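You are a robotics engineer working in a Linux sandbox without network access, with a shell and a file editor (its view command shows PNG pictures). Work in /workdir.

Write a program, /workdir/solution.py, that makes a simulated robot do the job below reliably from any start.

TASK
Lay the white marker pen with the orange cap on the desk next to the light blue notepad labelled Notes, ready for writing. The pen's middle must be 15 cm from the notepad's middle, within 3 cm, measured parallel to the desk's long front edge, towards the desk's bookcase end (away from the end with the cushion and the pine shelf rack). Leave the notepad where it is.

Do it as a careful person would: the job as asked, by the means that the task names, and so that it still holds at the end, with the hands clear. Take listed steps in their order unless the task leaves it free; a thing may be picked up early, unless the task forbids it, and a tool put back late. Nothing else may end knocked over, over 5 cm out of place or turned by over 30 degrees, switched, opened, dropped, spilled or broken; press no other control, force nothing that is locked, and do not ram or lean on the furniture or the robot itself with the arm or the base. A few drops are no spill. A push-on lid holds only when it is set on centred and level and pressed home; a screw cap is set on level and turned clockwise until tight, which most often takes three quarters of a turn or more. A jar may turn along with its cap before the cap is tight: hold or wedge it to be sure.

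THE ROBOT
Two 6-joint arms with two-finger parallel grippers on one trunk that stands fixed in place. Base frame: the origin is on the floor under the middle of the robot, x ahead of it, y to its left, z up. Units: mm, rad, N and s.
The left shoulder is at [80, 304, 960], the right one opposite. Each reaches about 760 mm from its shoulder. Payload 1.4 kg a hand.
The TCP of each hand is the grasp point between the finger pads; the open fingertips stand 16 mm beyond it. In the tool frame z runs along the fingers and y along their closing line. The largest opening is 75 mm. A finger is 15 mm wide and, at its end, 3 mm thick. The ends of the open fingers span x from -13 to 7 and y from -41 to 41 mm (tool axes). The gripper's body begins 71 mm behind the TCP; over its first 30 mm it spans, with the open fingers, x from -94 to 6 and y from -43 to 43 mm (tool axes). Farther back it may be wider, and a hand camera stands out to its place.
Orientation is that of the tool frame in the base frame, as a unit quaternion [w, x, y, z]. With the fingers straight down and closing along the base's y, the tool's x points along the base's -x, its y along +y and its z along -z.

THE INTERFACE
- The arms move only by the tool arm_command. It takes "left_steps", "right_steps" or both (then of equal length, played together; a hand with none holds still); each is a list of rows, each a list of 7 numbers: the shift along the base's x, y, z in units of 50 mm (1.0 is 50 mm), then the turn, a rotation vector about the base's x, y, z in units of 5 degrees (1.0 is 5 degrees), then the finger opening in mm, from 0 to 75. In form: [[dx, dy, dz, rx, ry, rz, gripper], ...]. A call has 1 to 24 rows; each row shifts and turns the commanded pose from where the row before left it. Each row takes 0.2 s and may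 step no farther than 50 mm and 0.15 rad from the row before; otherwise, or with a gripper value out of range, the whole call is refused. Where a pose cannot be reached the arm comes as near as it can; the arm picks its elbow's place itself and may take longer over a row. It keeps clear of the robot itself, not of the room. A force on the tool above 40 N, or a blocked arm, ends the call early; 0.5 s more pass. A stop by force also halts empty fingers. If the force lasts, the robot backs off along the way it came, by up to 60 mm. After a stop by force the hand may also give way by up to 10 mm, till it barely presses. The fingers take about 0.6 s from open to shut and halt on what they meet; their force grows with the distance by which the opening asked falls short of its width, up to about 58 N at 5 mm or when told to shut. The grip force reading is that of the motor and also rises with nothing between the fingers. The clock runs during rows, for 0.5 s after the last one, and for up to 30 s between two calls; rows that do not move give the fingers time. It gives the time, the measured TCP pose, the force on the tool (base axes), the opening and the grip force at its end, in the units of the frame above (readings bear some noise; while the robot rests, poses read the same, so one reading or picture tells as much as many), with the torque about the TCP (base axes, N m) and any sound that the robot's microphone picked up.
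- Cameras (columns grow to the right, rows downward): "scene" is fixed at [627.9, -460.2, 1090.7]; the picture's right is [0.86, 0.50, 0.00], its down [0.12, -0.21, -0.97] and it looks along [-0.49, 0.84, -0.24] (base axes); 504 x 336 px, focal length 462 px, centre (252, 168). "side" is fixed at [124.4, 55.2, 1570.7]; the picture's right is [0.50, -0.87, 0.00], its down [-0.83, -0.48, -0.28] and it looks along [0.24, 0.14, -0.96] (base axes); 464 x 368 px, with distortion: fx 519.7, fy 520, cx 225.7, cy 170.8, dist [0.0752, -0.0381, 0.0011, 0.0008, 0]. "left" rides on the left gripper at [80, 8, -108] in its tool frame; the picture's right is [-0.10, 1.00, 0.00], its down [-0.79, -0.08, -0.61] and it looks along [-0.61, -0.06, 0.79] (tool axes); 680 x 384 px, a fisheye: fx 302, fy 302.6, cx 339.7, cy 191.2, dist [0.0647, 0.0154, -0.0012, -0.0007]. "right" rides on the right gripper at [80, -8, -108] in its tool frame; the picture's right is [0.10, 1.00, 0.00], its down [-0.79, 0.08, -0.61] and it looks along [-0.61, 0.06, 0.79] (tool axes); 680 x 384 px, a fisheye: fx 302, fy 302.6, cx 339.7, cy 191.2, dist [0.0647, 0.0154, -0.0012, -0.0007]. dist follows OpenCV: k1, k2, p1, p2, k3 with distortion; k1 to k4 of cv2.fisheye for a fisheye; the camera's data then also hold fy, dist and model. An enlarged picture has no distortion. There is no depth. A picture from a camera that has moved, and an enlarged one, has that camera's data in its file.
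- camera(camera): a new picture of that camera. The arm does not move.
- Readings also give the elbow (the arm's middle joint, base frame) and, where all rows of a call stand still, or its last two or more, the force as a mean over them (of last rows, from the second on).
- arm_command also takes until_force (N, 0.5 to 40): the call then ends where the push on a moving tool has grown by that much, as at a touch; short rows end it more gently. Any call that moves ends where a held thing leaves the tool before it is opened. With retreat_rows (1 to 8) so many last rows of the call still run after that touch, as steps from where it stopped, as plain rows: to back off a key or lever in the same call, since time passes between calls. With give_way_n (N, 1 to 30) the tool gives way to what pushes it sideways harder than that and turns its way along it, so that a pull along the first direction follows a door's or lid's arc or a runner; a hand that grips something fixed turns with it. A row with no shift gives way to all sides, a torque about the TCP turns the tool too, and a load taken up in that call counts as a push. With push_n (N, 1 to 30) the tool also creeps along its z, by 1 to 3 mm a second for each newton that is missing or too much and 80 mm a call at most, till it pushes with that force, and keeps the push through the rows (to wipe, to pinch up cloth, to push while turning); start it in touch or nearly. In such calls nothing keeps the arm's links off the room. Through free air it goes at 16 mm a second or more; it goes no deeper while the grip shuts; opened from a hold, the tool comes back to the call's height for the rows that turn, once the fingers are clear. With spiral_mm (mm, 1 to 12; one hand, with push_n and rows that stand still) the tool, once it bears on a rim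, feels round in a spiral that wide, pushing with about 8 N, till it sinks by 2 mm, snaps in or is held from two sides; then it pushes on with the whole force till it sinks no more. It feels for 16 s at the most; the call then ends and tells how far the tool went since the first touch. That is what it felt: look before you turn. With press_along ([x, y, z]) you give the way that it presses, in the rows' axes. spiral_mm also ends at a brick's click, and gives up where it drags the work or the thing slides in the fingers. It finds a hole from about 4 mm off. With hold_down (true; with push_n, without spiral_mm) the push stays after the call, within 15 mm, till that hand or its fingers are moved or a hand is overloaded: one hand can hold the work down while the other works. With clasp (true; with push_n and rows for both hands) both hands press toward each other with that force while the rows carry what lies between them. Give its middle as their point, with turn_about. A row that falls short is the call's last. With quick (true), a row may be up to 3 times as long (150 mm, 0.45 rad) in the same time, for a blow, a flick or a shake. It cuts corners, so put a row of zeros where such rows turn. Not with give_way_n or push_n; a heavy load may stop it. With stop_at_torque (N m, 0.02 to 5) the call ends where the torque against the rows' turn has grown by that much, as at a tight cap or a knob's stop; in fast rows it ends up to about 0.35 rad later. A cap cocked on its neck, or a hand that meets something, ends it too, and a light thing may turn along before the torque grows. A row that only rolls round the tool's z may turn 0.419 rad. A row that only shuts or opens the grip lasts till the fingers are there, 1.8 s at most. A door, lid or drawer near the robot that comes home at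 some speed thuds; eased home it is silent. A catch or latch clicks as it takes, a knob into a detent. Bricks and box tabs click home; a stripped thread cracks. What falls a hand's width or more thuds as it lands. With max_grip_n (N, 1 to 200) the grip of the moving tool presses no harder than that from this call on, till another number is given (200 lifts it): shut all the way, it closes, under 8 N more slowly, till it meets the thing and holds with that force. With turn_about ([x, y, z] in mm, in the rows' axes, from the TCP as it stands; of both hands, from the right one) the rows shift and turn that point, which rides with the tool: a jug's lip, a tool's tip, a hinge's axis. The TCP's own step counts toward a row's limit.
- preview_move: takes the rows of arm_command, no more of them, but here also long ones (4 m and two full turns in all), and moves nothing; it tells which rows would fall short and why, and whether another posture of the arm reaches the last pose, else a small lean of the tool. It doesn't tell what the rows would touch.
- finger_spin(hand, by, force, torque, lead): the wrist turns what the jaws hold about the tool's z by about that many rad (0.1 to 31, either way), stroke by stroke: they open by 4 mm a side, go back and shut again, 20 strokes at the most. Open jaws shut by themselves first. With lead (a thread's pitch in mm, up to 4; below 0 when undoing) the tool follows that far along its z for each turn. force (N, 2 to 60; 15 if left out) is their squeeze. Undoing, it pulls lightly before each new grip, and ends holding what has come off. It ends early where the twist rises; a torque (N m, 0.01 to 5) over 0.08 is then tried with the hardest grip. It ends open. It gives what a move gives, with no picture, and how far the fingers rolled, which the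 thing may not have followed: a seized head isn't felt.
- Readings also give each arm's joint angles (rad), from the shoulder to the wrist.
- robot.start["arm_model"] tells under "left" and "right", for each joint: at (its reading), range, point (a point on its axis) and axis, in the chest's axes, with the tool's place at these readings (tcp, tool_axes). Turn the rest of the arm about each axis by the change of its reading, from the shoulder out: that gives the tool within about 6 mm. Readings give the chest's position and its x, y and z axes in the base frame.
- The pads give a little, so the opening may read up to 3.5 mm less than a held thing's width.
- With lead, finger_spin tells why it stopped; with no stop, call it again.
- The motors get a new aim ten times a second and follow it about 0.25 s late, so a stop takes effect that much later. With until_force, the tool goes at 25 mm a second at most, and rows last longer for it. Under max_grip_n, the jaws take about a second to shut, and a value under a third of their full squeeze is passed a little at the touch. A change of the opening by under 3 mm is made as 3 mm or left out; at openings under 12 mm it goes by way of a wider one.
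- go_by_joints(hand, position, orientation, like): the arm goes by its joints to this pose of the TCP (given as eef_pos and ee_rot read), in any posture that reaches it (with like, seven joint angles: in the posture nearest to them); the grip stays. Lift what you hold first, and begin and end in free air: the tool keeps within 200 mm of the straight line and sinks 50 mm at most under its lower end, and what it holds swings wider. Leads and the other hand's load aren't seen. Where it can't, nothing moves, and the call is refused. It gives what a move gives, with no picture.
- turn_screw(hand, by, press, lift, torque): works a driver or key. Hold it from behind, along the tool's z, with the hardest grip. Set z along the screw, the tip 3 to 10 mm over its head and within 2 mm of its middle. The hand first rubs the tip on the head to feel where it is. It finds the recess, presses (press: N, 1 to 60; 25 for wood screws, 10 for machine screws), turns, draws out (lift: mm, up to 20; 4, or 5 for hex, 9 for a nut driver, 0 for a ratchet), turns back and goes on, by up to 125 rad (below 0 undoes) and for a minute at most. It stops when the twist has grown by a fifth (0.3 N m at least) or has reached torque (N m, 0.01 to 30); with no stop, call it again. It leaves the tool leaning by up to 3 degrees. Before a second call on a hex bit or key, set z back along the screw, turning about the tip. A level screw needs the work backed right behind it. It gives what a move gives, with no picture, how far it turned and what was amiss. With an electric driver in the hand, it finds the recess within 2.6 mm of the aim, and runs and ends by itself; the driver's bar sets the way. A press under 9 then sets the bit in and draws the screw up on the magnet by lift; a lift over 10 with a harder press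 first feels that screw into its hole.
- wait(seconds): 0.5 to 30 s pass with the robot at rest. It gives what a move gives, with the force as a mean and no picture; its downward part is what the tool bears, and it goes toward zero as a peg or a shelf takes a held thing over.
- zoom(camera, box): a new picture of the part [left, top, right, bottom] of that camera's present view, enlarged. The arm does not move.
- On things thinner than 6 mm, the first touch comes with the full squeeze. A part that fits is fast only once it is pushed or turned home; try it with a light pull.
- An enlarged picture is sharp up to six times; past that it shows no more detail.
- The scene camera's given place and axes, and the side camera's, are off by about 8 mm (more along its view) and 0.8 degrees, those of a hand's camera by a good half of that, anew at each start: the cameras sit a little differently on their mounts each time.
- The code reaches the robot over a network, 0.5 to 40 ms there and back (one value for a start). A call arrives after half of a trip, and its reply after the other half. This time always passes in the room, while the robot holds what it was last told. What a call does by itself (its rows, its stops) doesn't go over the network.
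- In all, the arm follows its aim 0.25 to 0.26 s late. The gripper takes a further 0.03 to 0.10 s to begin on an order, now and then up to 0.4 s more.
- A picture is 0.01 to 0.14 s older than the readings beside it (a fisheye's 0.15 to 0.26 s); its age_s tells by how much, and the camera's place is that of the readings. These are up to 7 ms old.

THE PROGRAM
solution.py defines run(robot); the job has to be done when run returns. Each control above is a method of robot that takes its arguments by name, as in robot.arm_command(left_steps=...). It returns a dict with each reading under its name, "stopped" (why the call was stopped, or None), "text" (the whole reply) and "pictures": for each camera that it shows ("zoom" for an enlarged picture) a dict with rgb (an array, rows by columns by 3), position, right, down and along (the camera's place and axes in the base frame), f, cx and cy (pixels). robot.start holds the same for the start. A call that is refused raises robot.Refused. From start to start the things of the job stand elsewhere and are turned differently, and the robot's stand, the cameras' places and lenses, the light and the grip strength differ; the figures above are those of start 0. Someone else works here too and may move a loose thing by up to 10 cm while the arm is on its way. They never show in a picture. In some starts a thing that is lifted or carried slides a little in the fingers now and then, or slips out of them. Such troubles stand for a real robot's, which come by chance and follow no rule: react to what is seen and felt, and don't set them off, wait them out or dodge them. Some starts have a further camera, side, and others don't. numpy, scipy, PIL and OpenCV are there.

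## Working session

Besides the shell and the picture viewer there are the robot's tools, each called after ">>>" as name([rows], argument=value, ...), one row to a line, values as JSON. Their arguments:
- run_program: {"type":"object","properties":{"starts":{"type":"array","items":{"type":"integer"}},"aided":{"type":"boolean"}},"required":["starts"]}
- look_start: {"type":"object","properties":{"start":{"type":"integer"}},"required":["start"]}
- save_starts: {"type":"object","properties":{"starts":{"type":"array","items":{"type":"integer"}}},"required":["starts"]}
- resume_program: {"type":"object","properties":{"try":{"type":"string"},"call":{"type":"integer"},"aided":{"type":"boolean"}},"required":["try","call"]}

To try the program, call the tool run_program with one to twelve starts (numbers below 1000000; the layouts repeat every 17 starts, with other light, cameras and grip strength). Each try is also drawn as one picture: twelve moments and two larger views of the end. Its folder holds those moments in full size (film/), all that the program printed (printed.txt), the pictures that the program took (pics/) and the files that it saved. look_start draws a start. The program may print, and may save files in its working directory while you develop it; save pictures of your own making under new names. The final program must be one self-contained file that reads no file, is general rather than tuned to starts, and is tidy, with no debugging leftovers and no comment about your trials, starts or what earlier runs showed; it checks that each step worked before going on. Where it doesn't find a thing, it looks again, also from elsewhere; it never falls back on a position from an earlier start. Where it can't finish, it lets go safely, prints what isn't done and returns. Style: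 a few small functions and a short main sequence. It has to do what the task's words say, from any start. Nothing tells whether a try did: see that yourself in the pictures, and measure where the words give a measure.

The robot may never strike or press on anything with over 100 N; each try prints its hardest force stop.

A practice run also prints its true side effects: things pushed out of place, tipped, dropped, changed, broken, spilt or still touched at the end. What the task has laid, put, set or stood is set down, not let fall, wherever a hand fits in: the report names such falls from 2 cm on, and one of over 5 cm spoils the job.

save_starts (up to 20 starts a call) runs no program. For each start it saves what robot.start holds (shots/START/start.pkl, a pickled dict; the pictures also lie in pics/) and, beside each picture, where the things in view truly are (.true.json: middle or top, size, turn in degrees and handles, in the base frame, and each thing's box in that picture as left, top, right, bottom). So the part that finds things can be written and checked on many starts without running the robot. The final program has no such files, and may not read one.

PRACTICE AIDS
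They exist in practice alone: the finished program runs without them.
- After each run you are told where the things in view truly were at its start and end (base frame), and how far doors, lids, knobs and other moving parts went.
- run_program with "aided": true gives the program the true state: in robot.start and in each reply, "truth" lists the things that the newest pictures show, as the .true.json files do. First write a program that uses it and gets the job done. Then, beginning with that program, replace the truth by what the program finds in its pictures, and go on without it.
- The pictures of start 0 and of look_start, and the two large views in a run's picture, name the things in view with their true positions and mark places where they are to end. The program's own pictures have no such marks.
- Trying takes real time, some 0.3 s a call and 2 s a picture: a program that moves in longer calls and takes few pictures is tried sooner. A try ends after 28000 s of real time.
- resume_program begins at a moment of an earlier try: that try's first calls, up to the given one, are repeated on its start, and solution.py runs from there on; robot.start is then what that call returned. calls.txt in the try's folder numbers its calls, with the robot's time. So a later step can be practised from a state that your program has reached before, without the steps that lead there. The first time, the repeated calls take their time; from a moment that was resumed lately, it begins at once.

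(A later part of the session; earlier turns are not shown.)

View /workdir/view/m0.png

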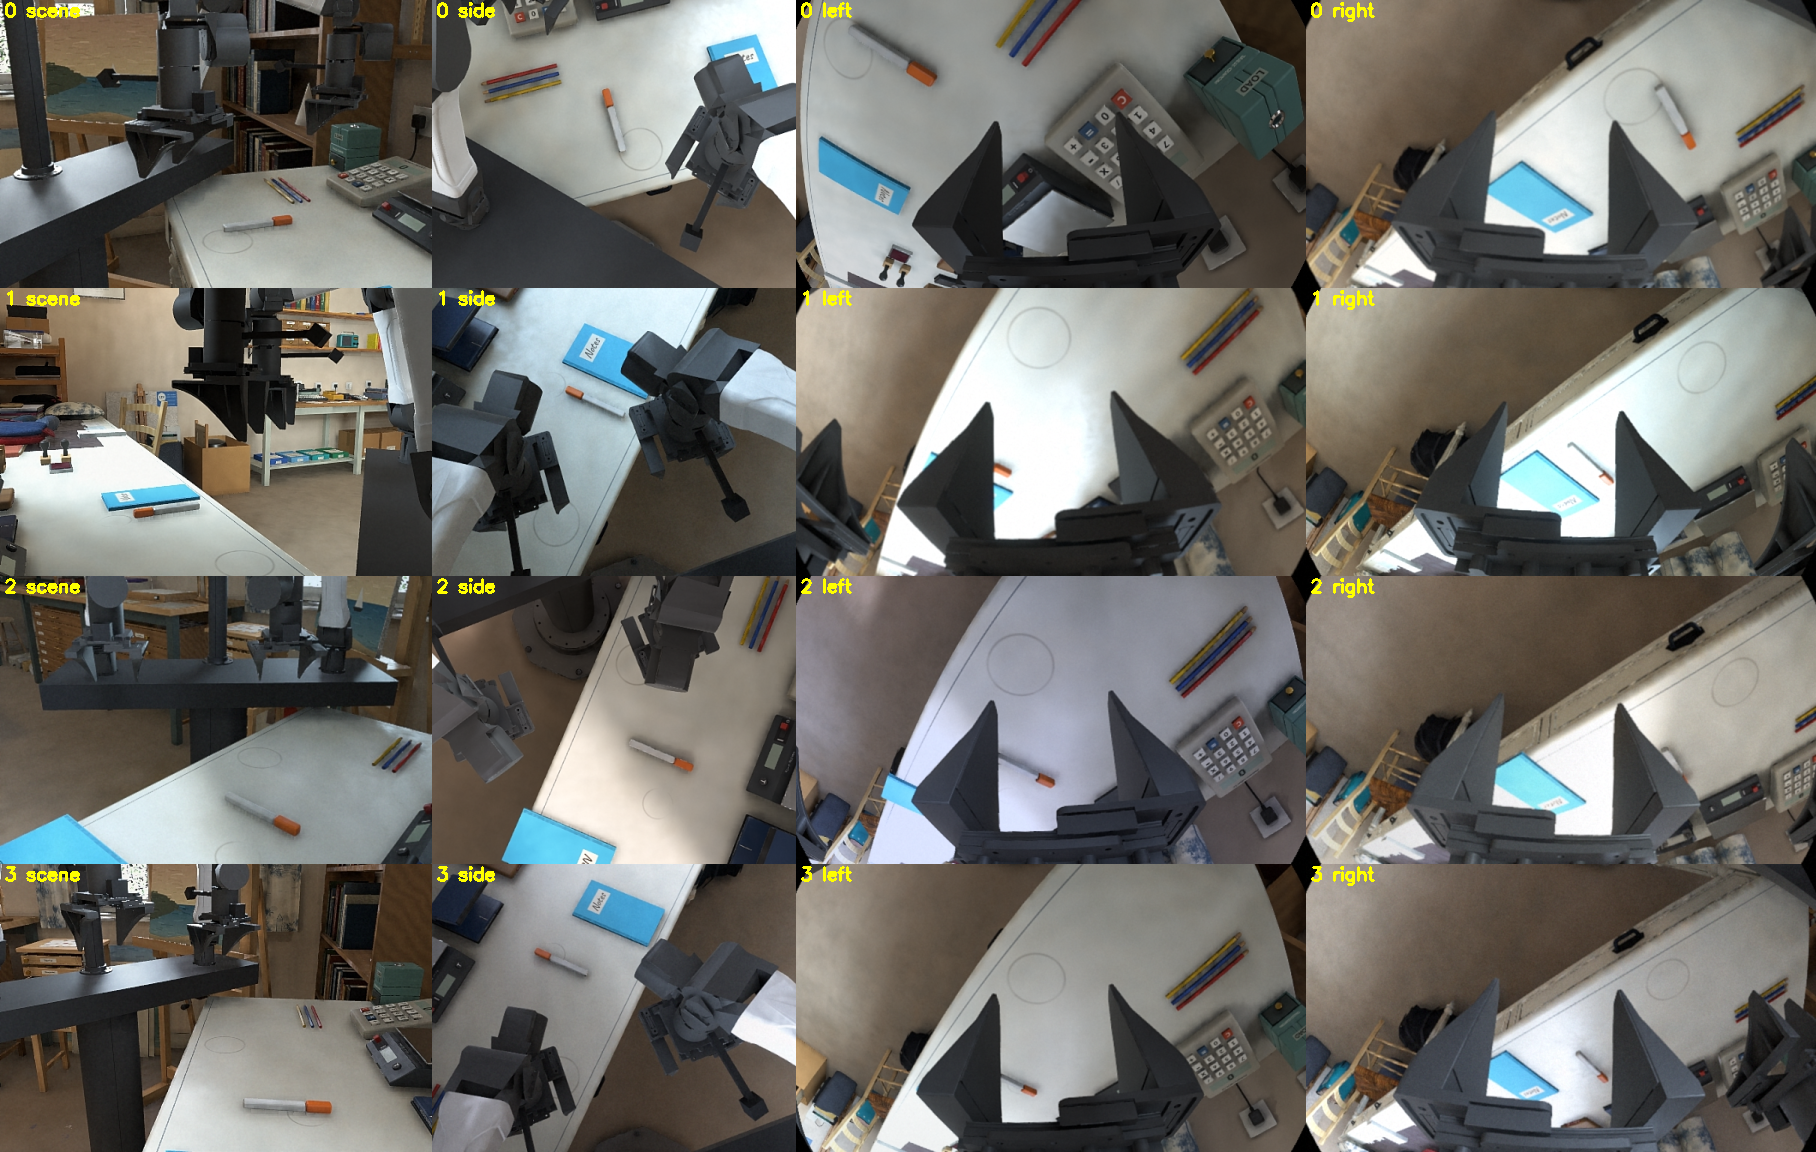

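View /workdir/view/m1.png

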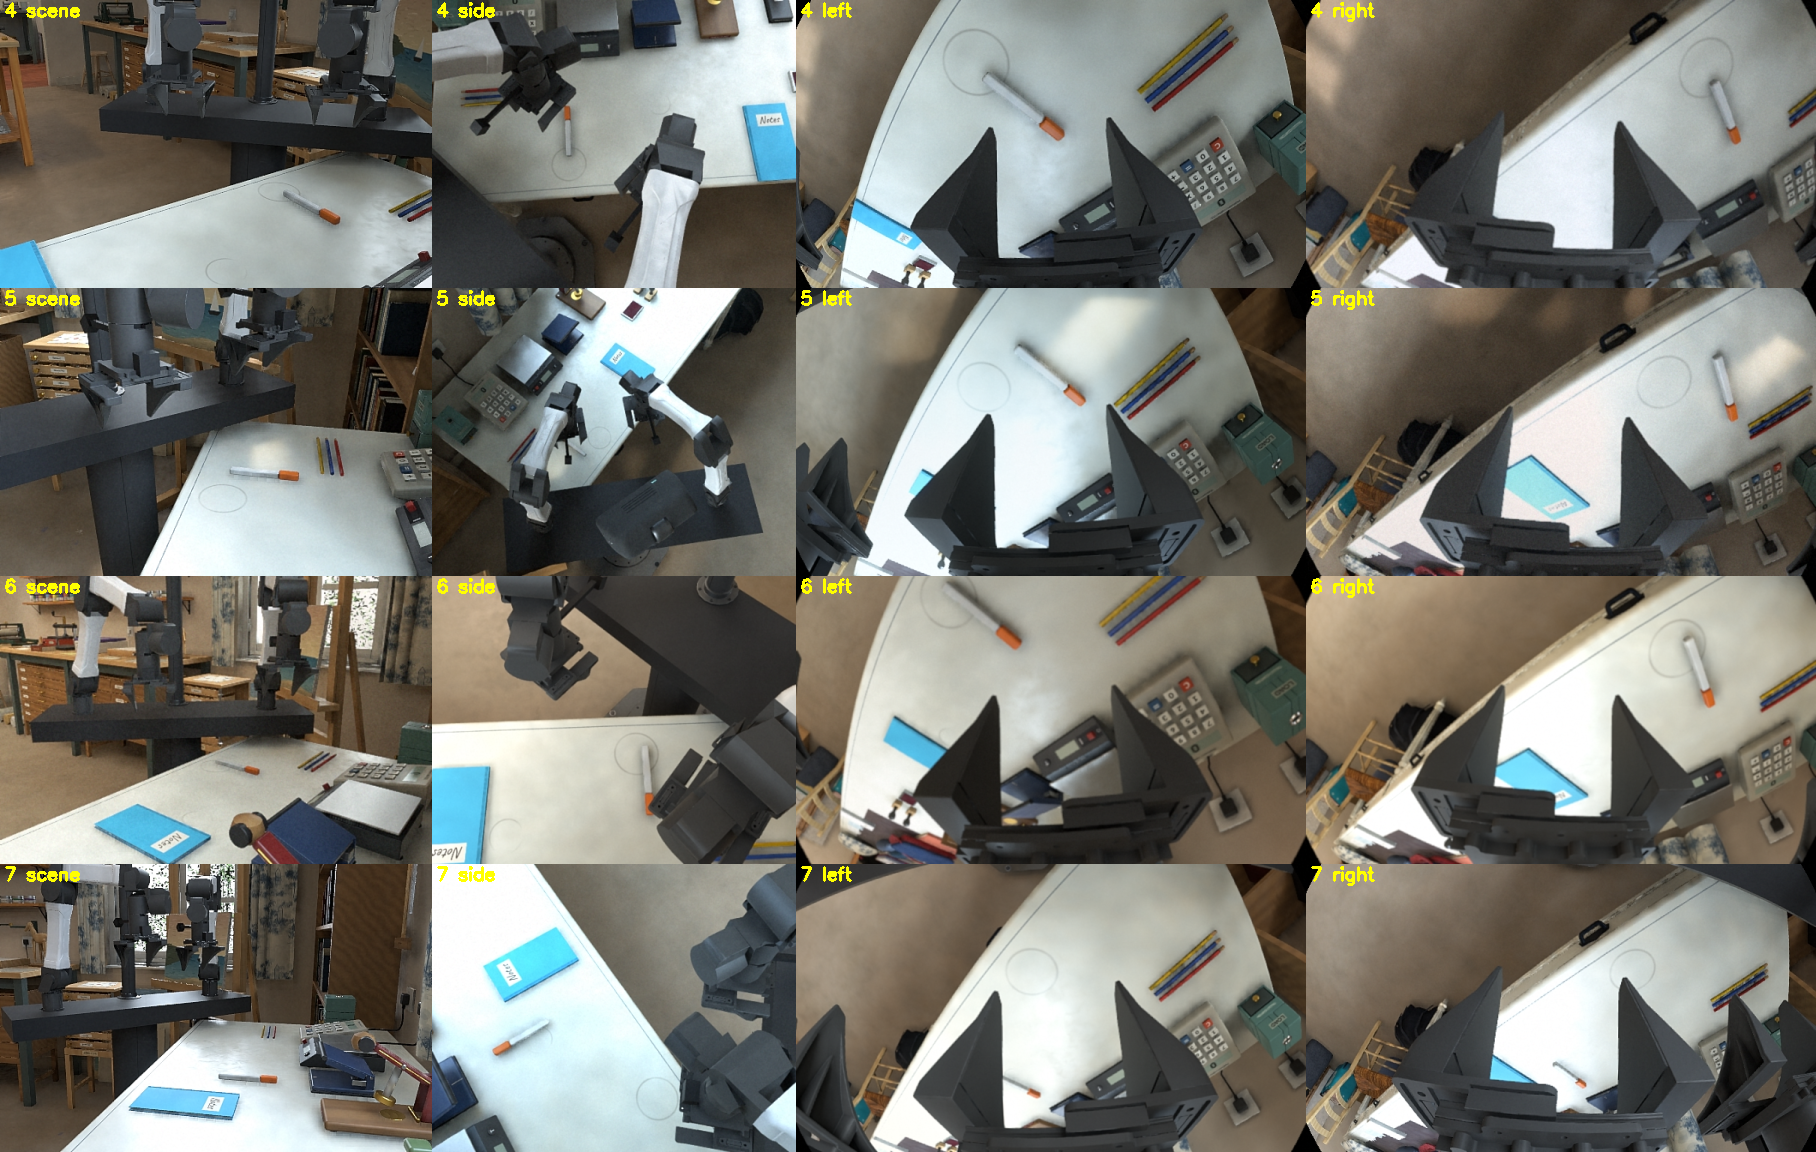

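View /workdir/view/m2.png

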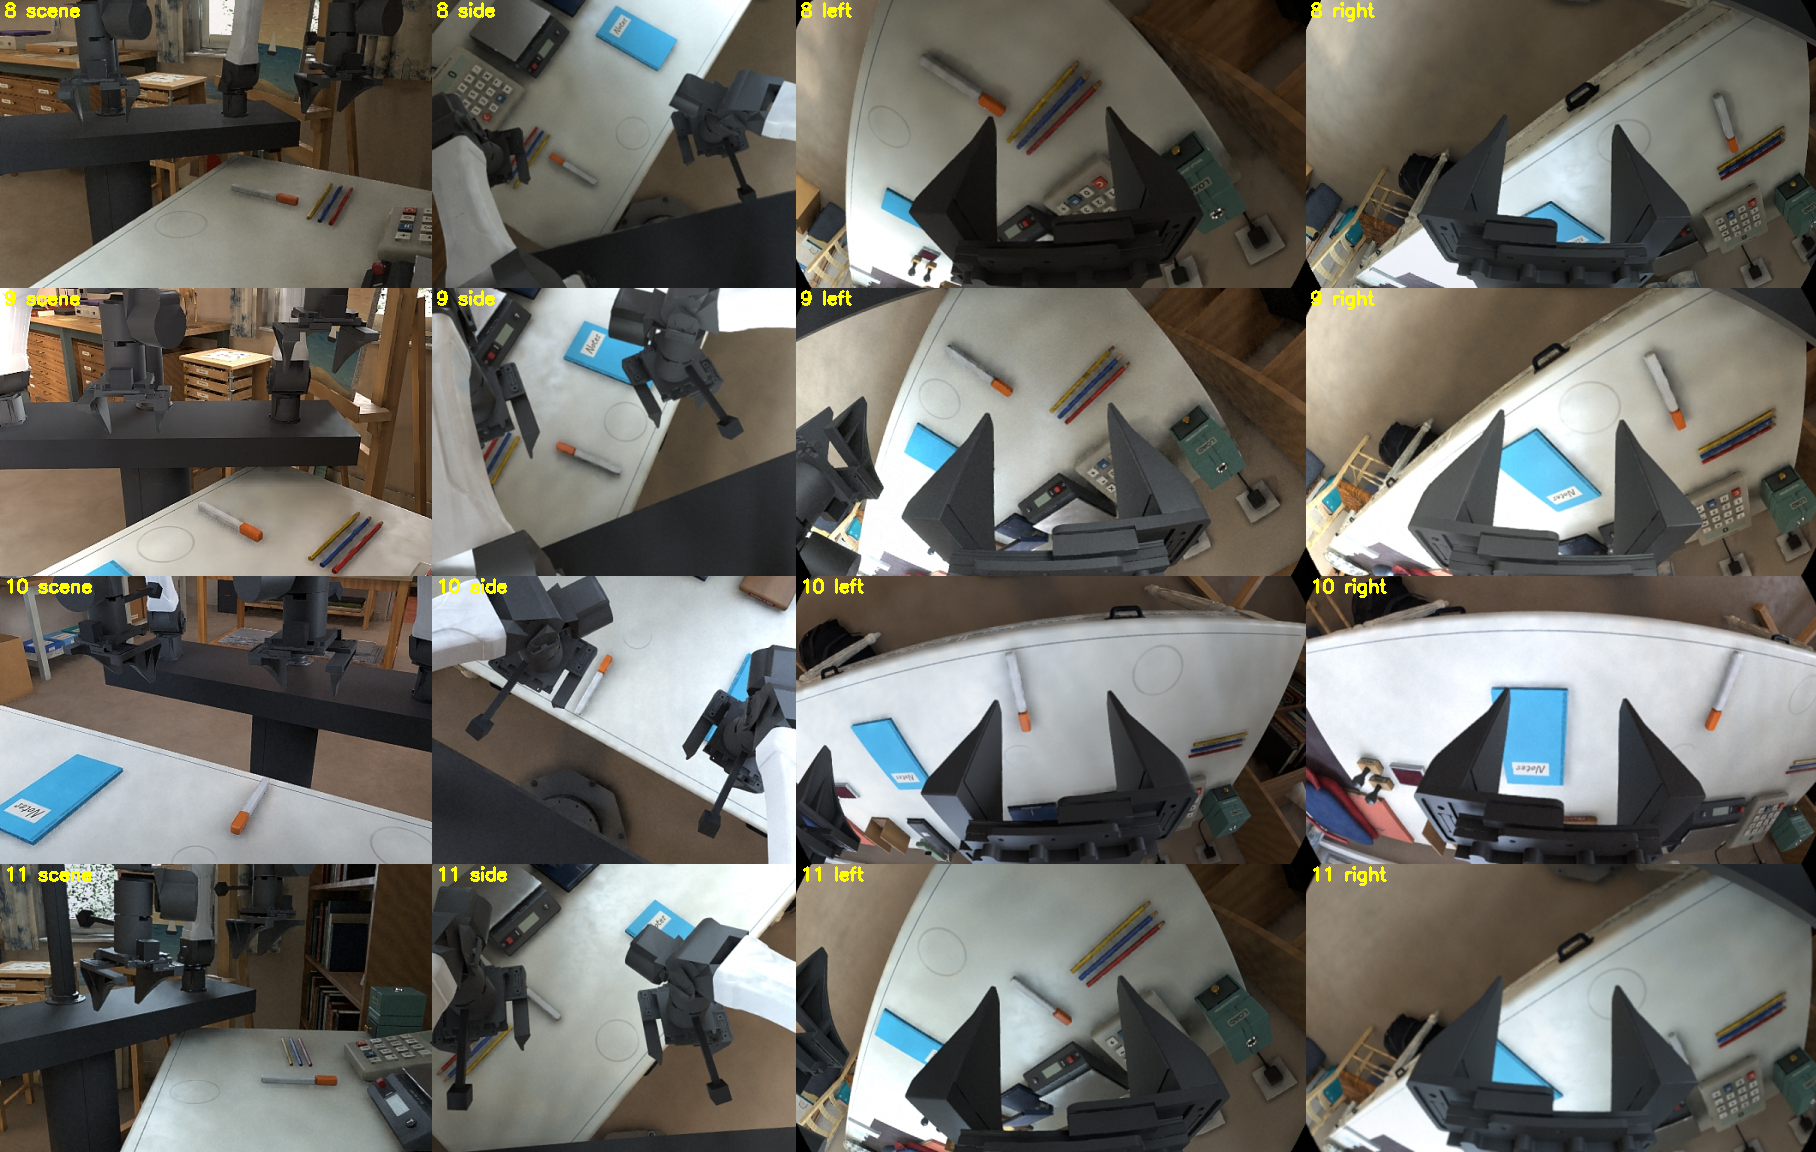

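View /workdir/view/m3.png

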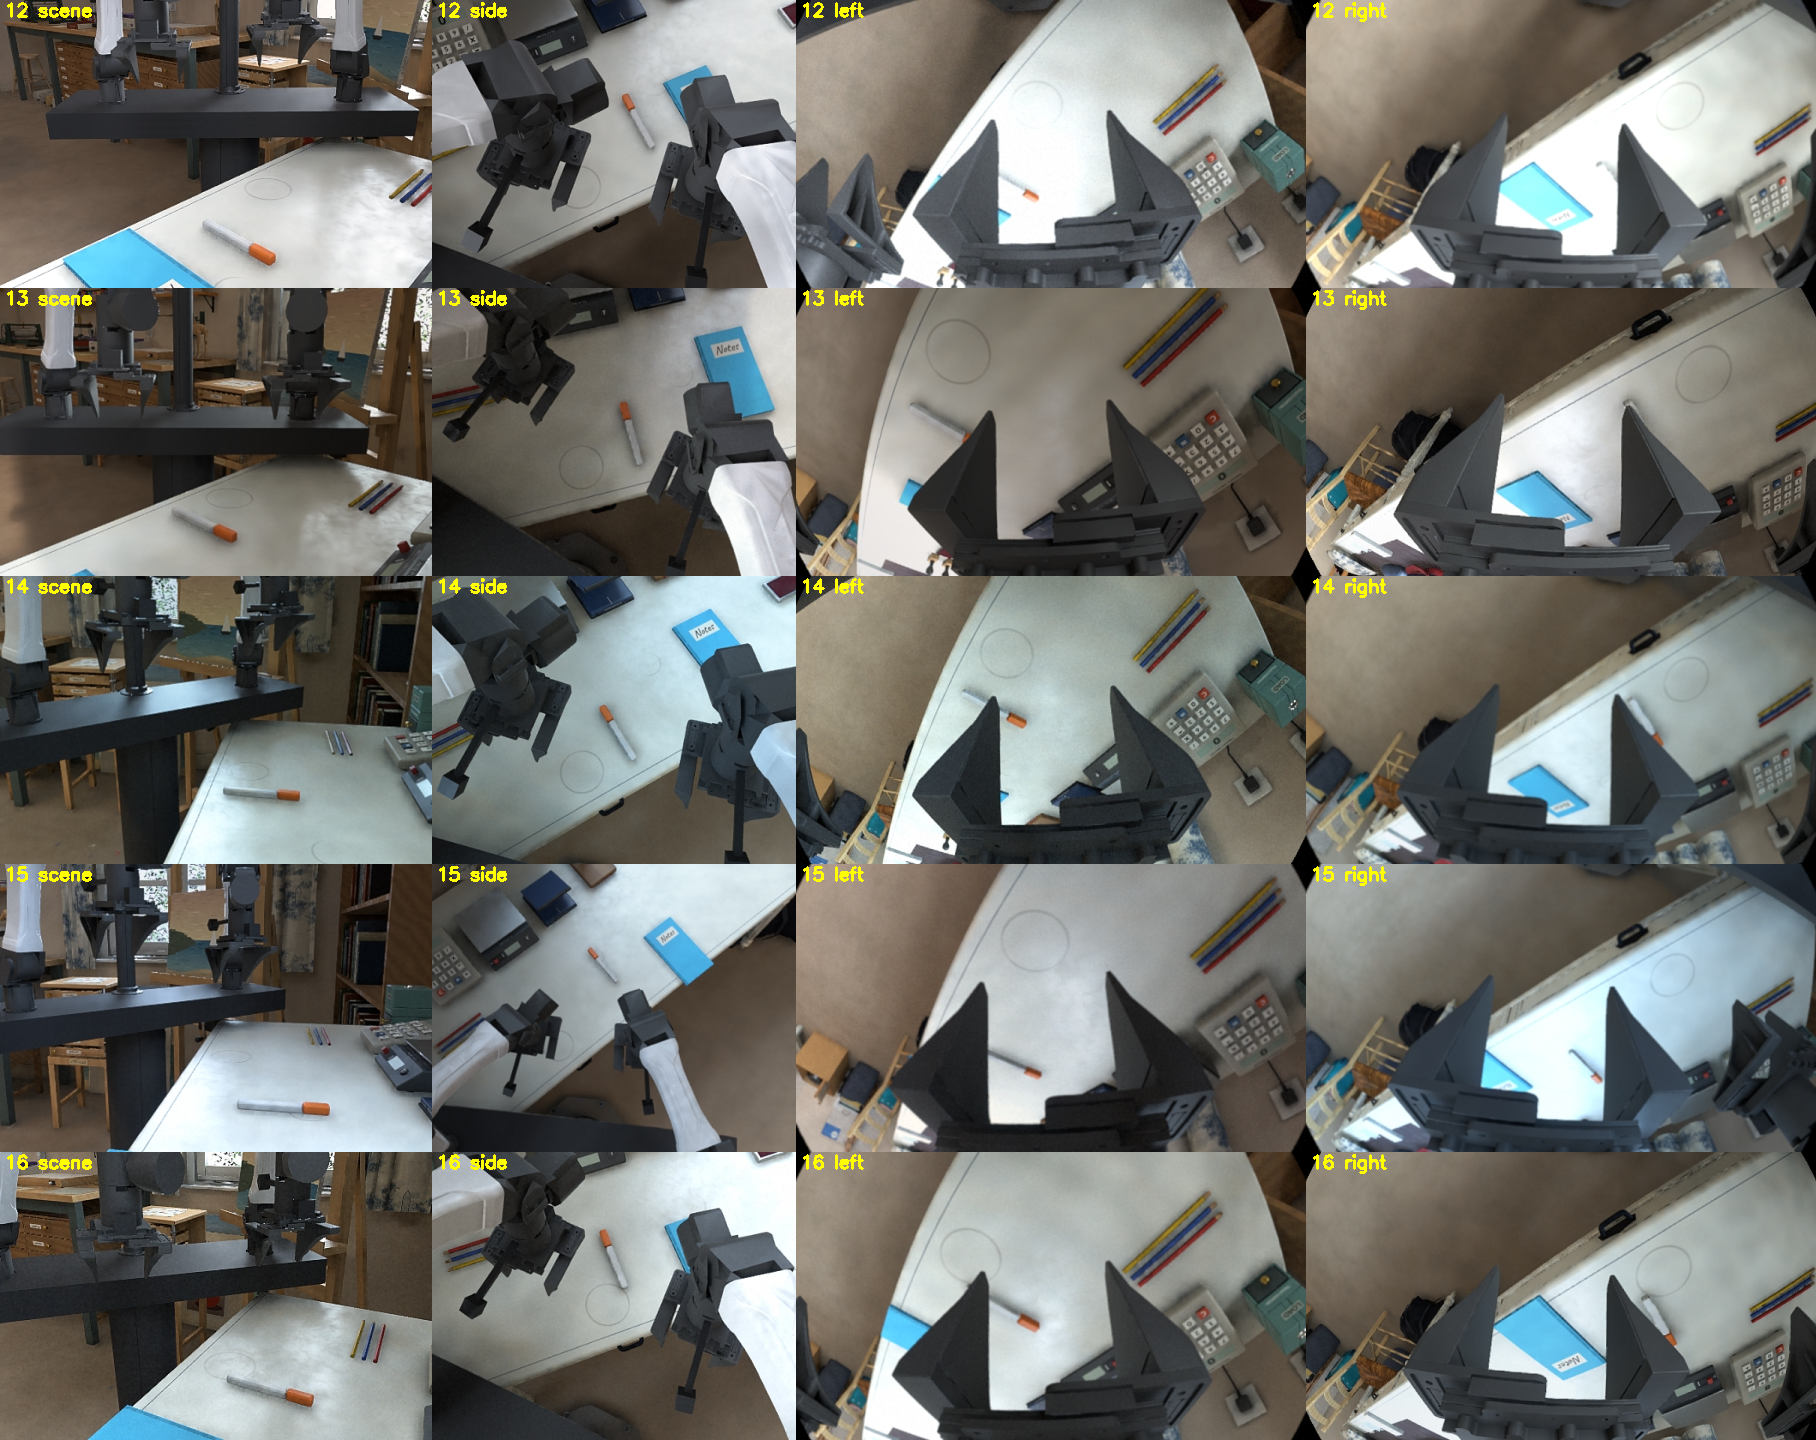

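```bash
cd /workdir; cat > kin.py <<'E'
import pickle, numpy as np
from scipy.spatial.transform import Rotation as Rot
from scipy.optimize import least_squares
D=pickle.load(open('shots/0/start.pkl','rb'))
def fk(m,q,pts=False):
    R=np.eye(3);t=np.zeros(3);P=[]
    for a,p,ax,qi in zip(m['at'],m['point'],m['axis'],q):
        p=np.array(p);P.append(R@p+t)
        r=Rot.from_rotvec(np.array(ax)*(qi-a)).as_matrix()
        t=R@(p-r@p)+t;R=R@r
    out=(R@np.array(m['tcp'])+t+[0,0,960],R@np.array(m['tool_axes']).T)
    return out+(np.array(P)+[0,0,960],) if pts else out
def ori(head,tilt):
    # head: heading of -x tool (deg), tilt: fingers lean toward heading
    return (Rot.from_euler('z',head,degrees=True)*Rot.from_euler('y',180-tilt,degrees=True)).as_matrix()
def ik(m,p,R):
    idx=[0,1,3,4,5,6];rg=np.array(m['range'])[idx]
    def res(x):
        q=np.zeros(7);q[idx]=x;pp,RR=fk(m,q)
        return np.r_[pp-p,200*Rot.from_matrix(RR@R.T).as_rotvec()]
    r=least_squares(res,np.array(m['at'])[idx],bounds=(rg[:,0],rg[:,1]))
    return r.x,np.linalg.norm(r.fun)
if __name__=='__main__':
    print(ori(0,0).round(2),ori(0,30).round(2))
    for p in [(683,-4),(651,14),(621,-38),(555,37),(537,-49),(544,14),(460,16),(455,80),(411,134),(349,178),(308,167),(335,276),(462,233)]:
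        for h in ('left','right'):
            m=D['arm_model'][h]
            for t in range(0,65,5):
                q,e=ik(m,np.array([*p,776.]),ori(45,t))
                if e<1: print(p,h,'tilt',t,q.round(2));break
            else: print(p,h,'no')
E
python3 kin.py
```

```text
[[-1.  0.  0.]
 [ 0.  1.  0.]
 [-0.  0. -1.]] [[-0.87  0.    0.5 ]
 [ 0.    1.    0.  ]
 [-0.5   0.   -0.87]]
(683, -4) left no
(683, -4) right tilt 55 [ 0.38  1.41  0.61  0.21  1.24 -0.24]
(651, 14) left no
(651, 14) right tilt 45 [ 0.45  1.54  0.24  0.61  1.33 -0.24]
(621, -38) left no
(621, -38) right tilt 35 [ 0.4   1.29  0.66  0.62  1.35 -0.32]
(555, 37) left tilt 40 [0.62 1.43 0.36 1.22 2.26 1.35]
(555, 37) right tilt 30 [ 0.58  1.23  0.74  0.65  1.47 -0.18]
(537, -49) left no
(537, -49) right tilt 15 [ 0.48  1.24  0.68  0.97  1.49 -0.29]
(544, 14) left no
(544, 14) right tilt 25 [ 0.56  1.21  0.75  0.75  1.48 -0.2 ]
(460, 16) left tilt 0 [0.53 1.1  0.96 1.08 1.57 1.32]
(460, 16) right tilt 5 [ 0.68  1.42  0.32  1.32  1.56 -0.11]
(455, 80) left tilt 0 [0.42 0.94 1.27 0.93 1.57 1.2 ]
(455, 80) right tilt 15 [ 0.77  1.33  0.5   1.05  1.57 -0.02]
(411, 134) left tilt 0 [0.34 0.73 1.67 0.74 1.57 1.12]
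(411, 134) right tilt 20 [0.89 1.22 0.73 0.85 1.61 0.1 ]
(349, 178) left tilt 0 [0.28 0.51 2.06 0.57 1.57 1.06]
(349, 178) right tilt 20 [1.03 1.23 0.71 0.87 1.66 0.23]
(308, 167) left tilt 0 [0.35 0.41 2.22 0.5  1.57 1.14]
(308, 167) right tilt 10 [1.07 1.36 0.44 1.18 1.62 0.29]
(335, 276) left tilt 0 [-0.02  0.44  2.18  0.52  1.57  0.76]
(335, 276) right tilt 40 [1.17 1.31 0.65 0.52 1.81 0.3 ]
(462, 233) left tilt 0 [0.08 0.83 1.49 0.82 1.57 0.87]
(462, 233) right tilt 45 [0.95 1.39 0.54 0.43 1.68 0.11]
```

>>> look_start(start=7)

```text
clock: 0.0
left_eef_pos: [256.0, 97.7, 1001.3]
left_ee_rot: [0.004, 0.002, 1.0, 0.001]
left_wrist_force: [-0.2, -0.1, 0.7]
left_torque: [-0.03, 0.02, -0.02]
left_finger_gap: 75.0
left_gripper_force: 0.0
left_joint angles: [0.703, 0.159, 0.0, 1.569, 1.41, 1.576, 0.702]
left_elbow: [106.9, 260.0, 1221.0]
right_eef_pos: [253.1, -100.8, 1013.9]
right_ee_rot: [-0.001, -0.001, 1.0, 0.004]
right_wrist_force: [0.1, -0.4, 0.2]
right_torque: [-0.01, -0.04, 0.02]
right_finger_gap: 75.0
right_gripper_force: 0.1
right_joint angles: [0.696, 0.148, 0.0, 1.532, 1.459, 1.566, 0.693]
right_elbow: [104.9, -262.0, 1221.1]
chest position: [-0.1, 0.1, 960.0]
chest axes: [[1.0, 0.0, 0.0], [0.0, 1.0, 0.0], [0.0, 0.0, 1.0]]
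pictures: runs/002_start7/pics/000_scene.png, runs/002_start7/pics/000_right.png, runs/002_start7/pics/000_left.png, runs/002_start7/pics/000_side.png
```

```bash
cd /workdir; python3 -c "
import cv2,numpy as np
a=[cv2.imread(f'runs/002_start7/pics/000_{c}.png') for c in ('scene','side')]
a=[cv2.resize(i,None,fx=600/i.shape[0],fy=600/i.shape[0]) for i in a]
cv2.imwrite('view/a.png',np.hstack(a))"; ls -R runs | head -30
```

```text
runs:
002_start7

runs/002_start7:
pics

runs/002_start7/pics:
000_left.json
000_left.png
000_right.json
000_right.png
000_scene.json
000_scene.png
000_side.json
000_side.png
```

View /workdir/view/a.png

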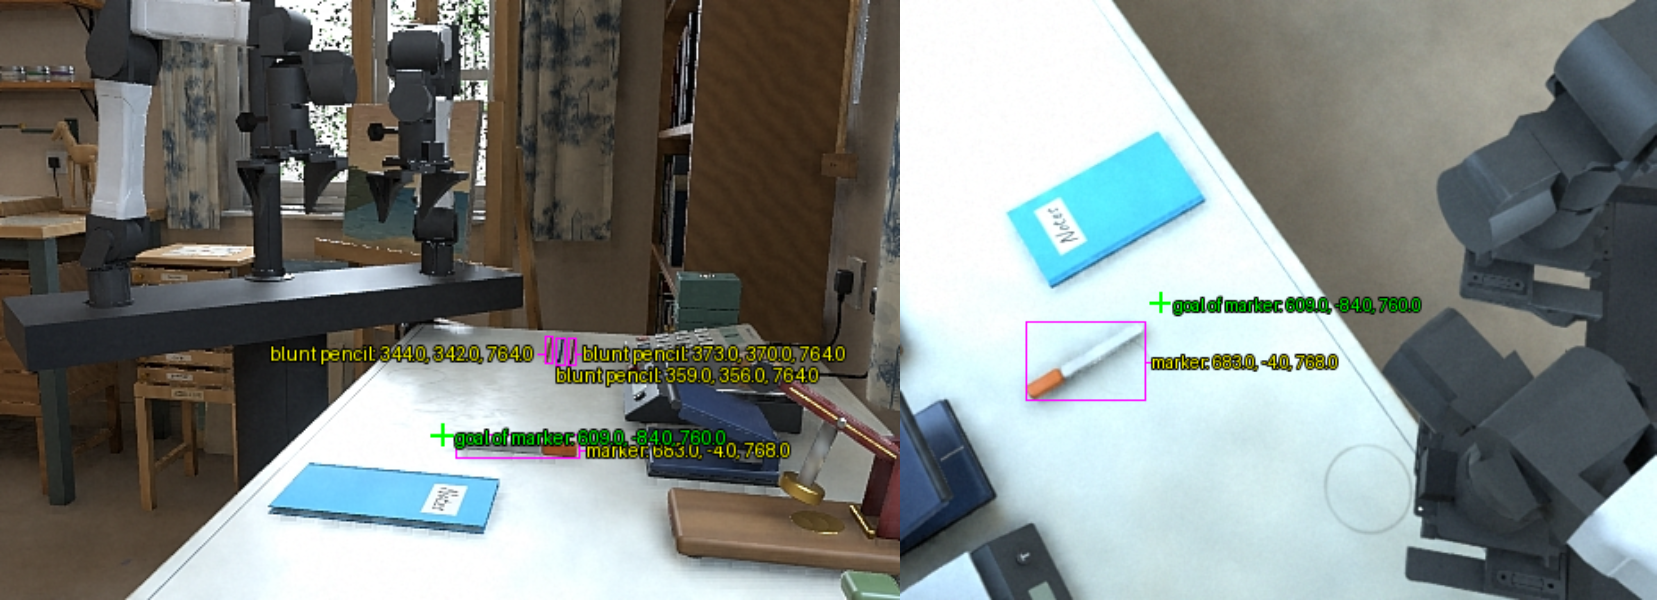

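```bash
cd /workdir; cat > camfit.py <<'E'
import pickle, json, numpy as np, itertools
from scipy.spatial.transform import Rotation as Rot
from scipy.optimize import least_squares
def proj(p,R,t,X):
    c=(np.asarray(X,float)-t)@R
    if p.get('model')=='fisheye':
        r=np.hypot(c[...,0],c[...,1]);th=np.arctan2(r,c[...,2]);k=p['dist']
        s=th*(1+k[0]*th**2+k[1]*th**4+k[2]*th**6+k[3]*th**8)/np.maximum(r,1e-9)
        x,y=c[...,0]*s,c[...,1]*s
    else:
        x,y=c[...,0]/c[...,2],c[...,1]/c[...,2]
        if 'dist' in p:
            k=p['dist'];r2=x*x+y*y;g=1+k[0]*r2+k[1]*r2*r2+k[4]*r2**3
            x,y=x*g+2*k[2]*x*y+k[3]*(r2+2*x*x),y*g+k[2]*(r2+2*y*y)+2*k[3]*x*y
    return np.stack([p['cx']+p['f']*x,p['cy']+p.get('fy',p['f'])*y],-1)
def corners(t):
    c=np.array(list(itertools.product((-.5,.5),repeat=3)))*t['size']
    return Rot.from_euler('z',t['yaw'],degrees=True).apply(c)+t['centre']
def fit(p,things):
    R0=np.array([p['right'],p['down'],p['along']]).T;t0=np.array(p['position'])
    th=[t for t in things if 'box' in t and ('size' in t and 'centre' in t or 'key' in t['name'])]
    def res(x):
        R=Rot.from_rotvec(x[:3]).as_matrix()@R0;t=t0+x[3:]
        out=[]
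        for o in th:
            b=np.array(o['box'],float)
            if 'size' in o:
                u=proj(p,R,t,corners(o));out+=list(np.r_[u.min(0),u.max(0)]-b)
            elif min(b[2]-b[0],b[3]-b[1])>0.75*max(b[2]-b[0],b[3]-b[1]):
                out+=list(0.5*(proj(p,R,t,o['centre'])-(b[:2]+b[2:])/2))
        return np.r_[out,x[:3]*5,x[3:]/30]
    r=least_squares(res,np.zeros(6),loss='soft_l1')
    return r.x,np.median(np.abs(r.fun[:-6])) if len(r.fun)>6 else 0,len(r.fun)-6,R0,t0
if __name__=='__main__':
  np.set_printoptions(suppress=True,precision=1,linewidth=200)
  for s in range(17):
    d=pickle.load(open(f'shots/{s}/start.pkl','rb'))
    for h in ('left','right'):
        x,e,n,R0,t0=fit(d['pictures'][h],json.load(open(f'shots/{s}/pics/000_{h}.true.json'))['things'])
        tcp=np.array(d[h+'_eef_pos'])
        if n>=14: print(s,h,n,round(e,1),'rot',np.degrees(x[:3]),'cam',x[3:],'tcp',Rot.from_rotvec(x[:3]).apply(tcp-t0)+t0+x[3:]-tcp)
E
python3 camfit.py
```

```text
0 left 32 0.9 rot [ 4.6 -0.8  2.3] cam [ -4.6 -25.9  -5.6] tcp [ -3.  -13.9  -4.6]
0 right 38 0.5 rot [ 4.3 -0.7 -2.7] cam [  6.7  18.7 -42. ] tcp [  8.6  23.  -40.2]
1 left 34 1.4 rot [ -4.  -10.6  -8.6] cam [-38.9  86.1 -64.1] tcp [-23.6  65.7 -46.2]
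1 right 26 2.0 rot [-4.5  1.5 -5.9] cam [-25.6  51.3  39. ] tcp [-28.3  34.5  37. ]
2 left 34 1.0 rot [ 1.5 -4.1 -2.9] cam [ -7.3  49.6 -36.2] tcp [ -0.3  48.1 -30.4]
2 right 34 0.5 rot [-3.2  2.5 -0.1] cam [-6.3  0.8 35.3] tcp [-11.1  -5.4  31.5]
3 left 32 1.0 rot [-1.  -1.2 -1.9] cam [-14.4  32.7 -17.6] tcp [-12.4  28.3 -15.7]
3 right 22 0.5 rot [1.4 1.5 2.4] cam [-4.6  0.6  0.1] tcp [-7.8  6.5 -1.7]
4 left 34 1.4 rot [-5.5 -3.3 -0.5] cam [-20.7  54.5 -16.4] tcp [-14.8  43.8 -10.3]
4 right 28 1.2 rot [ 4.   3.1 -4.5] cam [  6.9  18.3 -44.4] tcp [  1.8  19.8 -47.9]
5 left 28 1.0 rot [-0.  -1.6  1.4] cam [-10.5  14.2 -20. ] tcp [ -7.4  16.2 -17.7]
5 right 36 0.7 rot [-1.3 -0.5  1. ] cam [-11.4  -3.5   3.7] tcp [-10.7  -4.4   4.2]
6 left 32 1.9 rot [-11.6 -13.5   0.8] cam [-52.6  55.1 -37.6] tcp [-29.2  36.6 -12.6]
6 right 36 0.5 rot [ 6.8 -2.1  0.5] cam [ -4.4  18.9 -65.1] tcp [ -0.6  32.2 -60.2]
7 left 22 0.8 rot [ 1.  -2.4 -1.2] cam [-17.9  28.7 -37.3] tcp [-13.5  28.8 -34. ]
7 right 20 0.6 rot [ 1.2 -1.2 -0.9] cam [-11.6  26.4  -3.8] tcp [-9.2 27.3 -2. ]
8 left 34 0.5 rot [-4.2 -2.4 -0.6] cam [-9.1 18.6 -6.5] tcp [-4.8 10.  -2.2]
8 right 38 0.4 rot [0.5 0.8 0.2] cam [  0.5 -11.3   5.7] tcp [ -1.  -10.1   4.8]
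9 left 28 0.4 rot [-0.9  1.1  1. ] cam [ 1.   2.7 -4.8] tcp [-1.   2.4 -6.2]
9 right 38 0.4 rot [-1.9 -0.1  3.3] cam [-4.3 -6.8  7.6] tcp [-4.7 -6.   7.4]
11 left 24 0.7 rot [-0.6 -3.7  3.1] cam [ -8.5  -2.2 -28.8] tcp [ -1.2   1.3 -23.4]
11 right 38 0.9 rot [-5.6  2.3  0.8] cam [-21.8   0.3  36.3] tcp [-26.3  -9.5  32.6]
12 left 26 1.2 rot [-1.1 -0.1 -1.3] cam [ -9.3  48.7 -13.7] tcp [ -9.3  44.9 -13.4]
12 right 28 1.0 rot [-4.   3.3 -1.4] cam [-11.6  21.6  26. ] tcp [-17.8  12.   21.3]
13 left 34 1.5 rot [ -5.3 -10.6  -4.7] cam [-37.2  59.9 -38.8] tcp [-20.2  43.5 -20.9]
13 right 34 0.5 rot [-1.9 -0.3  3. ] cam [  3.   12.8 -11.3] tcp [  3.1  13.5 -11.2]
14 left 34 1.2 rot [ -5.7 -10.2  -9.4] cam [-47.8  92.  -42.7] tcp [-33.4  67.8 -25.2]
14 right 34 0.6 rot [-3.   2.  -0.3] cam [3.3 7.9 2. ] tcp [-0.5  1.8 -1. ]
15 left 32 1.4 rot [ -5.  -13.6 -13. ] cam [-29.8  88.6 -82.3] tcp [-11.3  59.9 -59.2]
15 right 16 1.0 rot [ 9.5 -2.3 10.9] cam [  59.7  -74.4 -100.7] tcp [ 59.1 -41.9 -93.4]
16 left 28 1.4 rot [-0.9 -5.  -1.7] cam [ -1.5  26.5 -28.5] tcp [  7.3  22.4 -21. ]
16 right 36 0.4 rot [-1.8  1.7  1. ] cam [ 1.3 -1.3  7.3] tcp [-2.1 -3.3  4.7]
```

```bash
cd /workdir; cat > solution.py <<'E'
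import numpy as np, pickle
from scipy.spatial.transform import Rotation as Rot
np.set_printoptions(suppress=True,precision=1,linewidth=200)
def ori(head,tilt):
    return Rot.from_euler('z',head,degrees=True)*Rot.from_euler('y',180-tilt,degrees=True)
def pose(r,h):
    return np.array(r[h+'_eef_pos']),Rot.from_quat(np.roll(r[h+'_ee_rot'],-1))
def run(robot):
    log=[]
    st=robot.start
    cmd={h:pose(st,h) for h in ('left','right')}
    def rep(tag,h,r):
        p,R=pose(r,h)
        print(tag,h,'t',r['clock'],'cmd',cmd[h][0],'err',p-cmd[h][0],np.degrees((R*cmd[h][1].inv()).as_rotvec()),'F',r[h+'_wrist_force'],'gap',r[h+'_finger_gap'],r[h+'_gripper_force'],r['stopped'],list(r['pictures']))
        log.append((tag,h,r))
    def go(h,p,R,g=75,step=30,tag='go',**k):
        d=np.array(p)-cmd[h][0];w=(R*cmd[h][1].inv()).as_rotvec()
        n=int(max(1,np.ceil(np.linalg.norm(d)/step),np.ceil(np.linalg.norm(w)/.12)))
        rows=[[*(d/n/50),*(np.degrees(w)/n/5),g]]*n
        r=robot.arm_command(**{h+'_steps':rows},**k)
        cmd[h]=(np.array(p,float),R);rep(tag,h,r);return r
    def pic(h):
        r=robot.camera(camera=h);log.append(('pic',h,r));return r
    h='right'
    for i in range(3): r=go(h,*cmd[h],tag='still')
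    print(r['text']);print(list(r))
    print(pic(h)['text'])
    print(robot.preview_move(right_steps=[[9,0,0,0,0,0,75]])['text'])
    for p,hd,t in [((350,-100,1000),0,0),((450,-80,960),45,0),((420,-100,1000),45,-15),((500,-50,900),45,20),((455,80,880),45,25),((455,80,830),45,25)]:
        go(h,p,ori(hd,t));go(h,*cmd[h],tag='still');pic(h)
    r=go(h,(455,80,760),ori(45,25),g=40,step=10,until_force=8,tag='touch');print(r['text']);pic(h)
    for i in range(2): go(h,*cmd[h],g=40,tag='still')
    r=robot.arm_command(right_steps=[[0,0,.5,0,0,0,40]]*4);rep('up100',h,r)
    cmd[h]=pose(r,h)
    go(h,(330,-200,950),ori(0,0))
    h='left'
    for p,hd,t in [((350,200,1000),0,0),((349,178,900),45,0),((349,178,830),45,0)]:
        go(h,p,ori(hd,t));pic(h)
    r=go(h,(349,178,760),ori(45,0),g=45,step=10,until_force=8,tag='touch');print(r['text']);pic(h)
    r=robot.arm_command(left_steps=[[0,0,.06,0,0,0,45]]);rep('up3',h,r)
    r=robot.arm_command(left_steps=[[0,0,0,0,0,0,0]],max_grip_n=25);rep('shut',h,r);print(r['text']);pic(h)
    r=robot.arm_command(left_steps=[[0,0,.2,0,0,0,0]]*4);rep('up40',h,r);pic(h);print(r['truth'])
    r=robot.arm_command(left_steps=[[106/250,-98/250,0,0,0,0,0]]*5);rep('over',h,r);pic(h)
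    r=robot.arm_command(left_steps=[[0,0,-.2,0,0,0,0]]*6,until_force=6);rep('down',h,r);pic(h)
    r=robot.arm_command(left_steps=[[0,0,0,0,0,0,45]]);rep('open',h,r);pic(h)
    r=robot.arm_command(left_steps=[[0,0,.4,0,0,0,45]]*6);rep('up',h,r);pic(h)
    pickle.dump((st,log),open('log.pkl','wb'))
E
```

```text
(no output)
```

>>> run_program(starts=[0], aided=true)

```text
start 0: the program ran to its end; ended at 44 s after 50 calls; force stops 0; side effects: none; picture: runs/003_start0/film.png
truly, at the start (base frame, mm): marker middle [349.0, 178.0, 768.0], turned -45.0 degrees; white desk wing top [707.0, 71.0, 760.0], turned -45.0 degrees; adder zero key middle [463.0, 442.0, 795.0], slid to -0.0 (shut 0.0, open 3.0); adder clear key middle [441.0, 463.0, 795.0], slid to -0.0 (shut 0.0, open 3.0); adder equals key middle [484.0, 421.0, 795.0], slid to -0.0 (shut 0.0, open 3.0); adder plus key middle [505.0, 399.0, 795.0], slid to -0.0 (shut 0.0, open 3.0); blunt pencil middle [337.0, 405.0, 764.0], turned 46.0 degrees; adder two key middle [484.0, 463.0, 801.0], slid to -0.0 (shut 0.0, open 3.0); blunt pencil middle [323.0, 391.0, 764.0], turned 46.0 degrees; adder one key middle [463.0, 484.0, 801.0], slid to -0.0 (shut 0.0, open 3.0); adder three key middle [505.0, 442.0, 801.0], slid to -0.0 (shut 0.0, open 3.0); blunt pencil middle [309.0, 377.0, 764.0], turned 46.0 degrees; adder minus key middle [526.0, 421.0, 801.0], slid to -0.0 (shut 0.0, open 3.0); adder five key middle [505.0, 484.0, 807.0], slid to -0.0 (shut 0.0, open 3.0); adder four key middle [484.0, 505.0, 807.0], slid to -0.0 (shut 0.0, open 3.0); adder six key middle [526.0, 463.0, 807.0], slid to -0.0 (shut 0.0, open 3.0)
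truly, at the end (base frame, mm): marker middle [415.0, 182.0, 768.0], turned -46.0 degrees; white desk wing top [707.0, 71.0, 760.0], turned -45.0 degrees; jotter middle [561.0, -26.0, 764.0], turned -45.0 degrees; desk stamp drawer middle [442.0, 182.0, 650.0], slid to 0.0 (shut 0.0, open 360.0); tare key middle [642.0, 239.0, 789.0], slid to -0.0 (shut 0.0, open 3.0); letter scale switch middle [557.0, 321.0, 793.0], slid to 0.0 (shut 0.0, open 14.0); adder plus key middle [505.0, 399.0, 795.0], slid to -0.0 (shut 0.0, open 3.0); adder equals key middle [484.0, 421.0, 795.0], slid to -0.0 (shut 0.0, open 3.0); blunt pencil middle [309.0, 377.0, 764.0], turned 46.0 degrees; letter scale middle [665.0, 341.0, 787.0], turned -45.0 degrees; adder minus key middle [526.0, 421.0, 801.0], slid to -0.0 (shut 0.0, open 3.0); blunt pencil middle [323.0, 391.0, 764.0], turned 46.0 degrees; hole punch lever middle [789.0, 195.0, 826.0], turned to -0.0 degrees (shut 0.0, open 20.0); blunt pencil middle [337.0, 405.0, 764.0], turned 46.0 degrees; adder zero key middle [463.0, 442.0, 795.0], slid to -0.0 (shut 0.0, open 3.0); adder three key middle [505.0, 442.0, 801.0], slid to -0.0 (shut 0.0, open 3.0)
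truly, parts that move: adder zero key slides from 0 (shut) to 3 (open) mm: -0 at the start, -0 to -0 on the way, -0 at the end; adder clear key slides from 0 (shut) to 3 (open) mm: -0 at the start, -0 to -0 on the way, -0 at the end; adder equals key slides from 0 (shut) to 3 (open) mm: -0 at the start, -0 to -0 on the way, -0 at the end; adder plus key slides from 0 (shut) to 3 (open) mm: -0 at the start, -0 to -0 on the way, -0 at the end; adder two key slides from 0 (shut) to 3 (open) mm: -0 at the start, -0 to -0 on the way, -0 at the end; adder one key slides from 0 (shut) to 3 (open) mm: -0 at the start, -0 to -0 on the way, -0 at the end; adder three key slides from 0 (shut) to 3 (open) mm: -0 at the start, -0 to -0 on the way, -0 at the end; adder minus key slides from 0 (shut) to 3 (open) mm: -0 at the start, -0 to -0 on the way, -0 at the end
, 'size': [8.0, 166.0, 7.0], 'yaw': 46.0, 'tilt': 0, 'foot_top_z': [760.0, 767.0]}, {'name': 'letter scale switch', 'centre': [557.0, 321.0, 793.0], 'handles': [[556.0, 320.0, 794.0]], 'moves': 'slides', 'axis': [0.71, -0.71, 0.0], 'now': 0.0, 'shut_open': [0.0, 14.0]}, {'name': 'adder plus key', 'centre': [505.0, 399.0, 795.0], 'handles': [[505.0, 399.0, 798.0]], 'moves': 'slides', 'axis': [0.14, 0.14, -0.98], 'now': -0.0, 'shut_open': [0.0, 3.0]}, {'name': 'adder equals key', 'centre': [484.0, 421.0, 795.0], 'handles': [[483.0, 420.0, 798.0]], 'moves': 'slides', 'axis': [0.14, 0.14, -0.98], 'now': -0.0, 'shut_open': [0.0, 3.0]}, {'name': 'adder zero key', 'centre': [463.0, 442.0, 795.0], 'handles': [[462.0, 441.0, 798.0]], 'moves': 'slides', 'axis': [0.14, 0.14, -0.98], 'now': -0.0, 'shut_open': [0.0, 3.0]}, {'name': 'adder clear key', 'centre': [441.0, 463.0, 795.0], 'handles': [[441.0, 463.0, 798.0]], 'moves': 'slides',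 'axis': [0.14, 0.14, -0.98], 'now': -0.0, 'shut_open': [0.0, 3.0]}, {'name': 'adder minus key', 'centre': [526.0, 421.0, 801.0], 'handles': [[526.0, 420.0, 804.0]], 'moves': 'slides', 'axis': [0.14, 0.14, -0.98], 'now': -0.0, 'shut_open': [0.0, 3.0]}, {'name': 'tare key', 'centre': [642.0, 239.0, 789.0], 'handles': [[641.0, 238.0, 792.0]], 'moves': 'slides', 'axis': [0.42, 0.42, -0.8], 'now': -0.0, 'shut_open': [0.0, 3.0]}, {'name': 'jotter', 'centre': [561.0, -26.0, 764.0], 'size': [110.0, 205.0, 8.0], 'yaw': -45.0, 'tilt': 0, 'foot_top_z': [760.0, 768.0]}, {'name': 'adder three key', 'centre': [505.0, 442.0, 801.0], 'handles': [[505.0, 441.0, 804.0]], 'moves': 'slides', 'axis': [0.14, 0.14, -0.98], 'now': -0.0, 'shut_open': [0.0, 3.0]}, {'name': 'adder two key', 'centre': [484.0, 463.0, 801.0], 'handles': [[483.0, 463.0, 804.0]], 'moves': 'slides', 'axis': [0.14, 0.14, -0.98], 'now': -0.0, 'shut_open': [0.0, 3.0]}]
over left t 37.9 cmd [349. 178. 760.] err [106.9 -98.1  64.9] [-0.4 -0.3  0. ] F [-8.8, 5.1, -0.4] gap 0.0 35.3 None []
down left t 40.8 cmd [349. 178. 760.] err [110.1 -99.4  18.7] [-0.4 -0.4  0. ] F [1.0, 0.3, 0.0] gap 0.0 35.4 stopped in row 6 (left hand): the force on the tool changed by as much as was asked; the commanded pose now lies on the row's line, as far along as the tool got []
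open left t 42.0 cmd [349. 178. 760.] err [106.5 -92.7  19.8] [ 1.   0.3 -0.3] F [-4.1, 1.7, 0.2] gap 45.4 0.0 None []
up left t 43.7 cmd [349. 178. 760.] err [105.4 -92.9 127.4] [ 1.2  0.9 -0.2] F [-3.9, 1.6, -2.3] gap 45.4 0.2 None []
```

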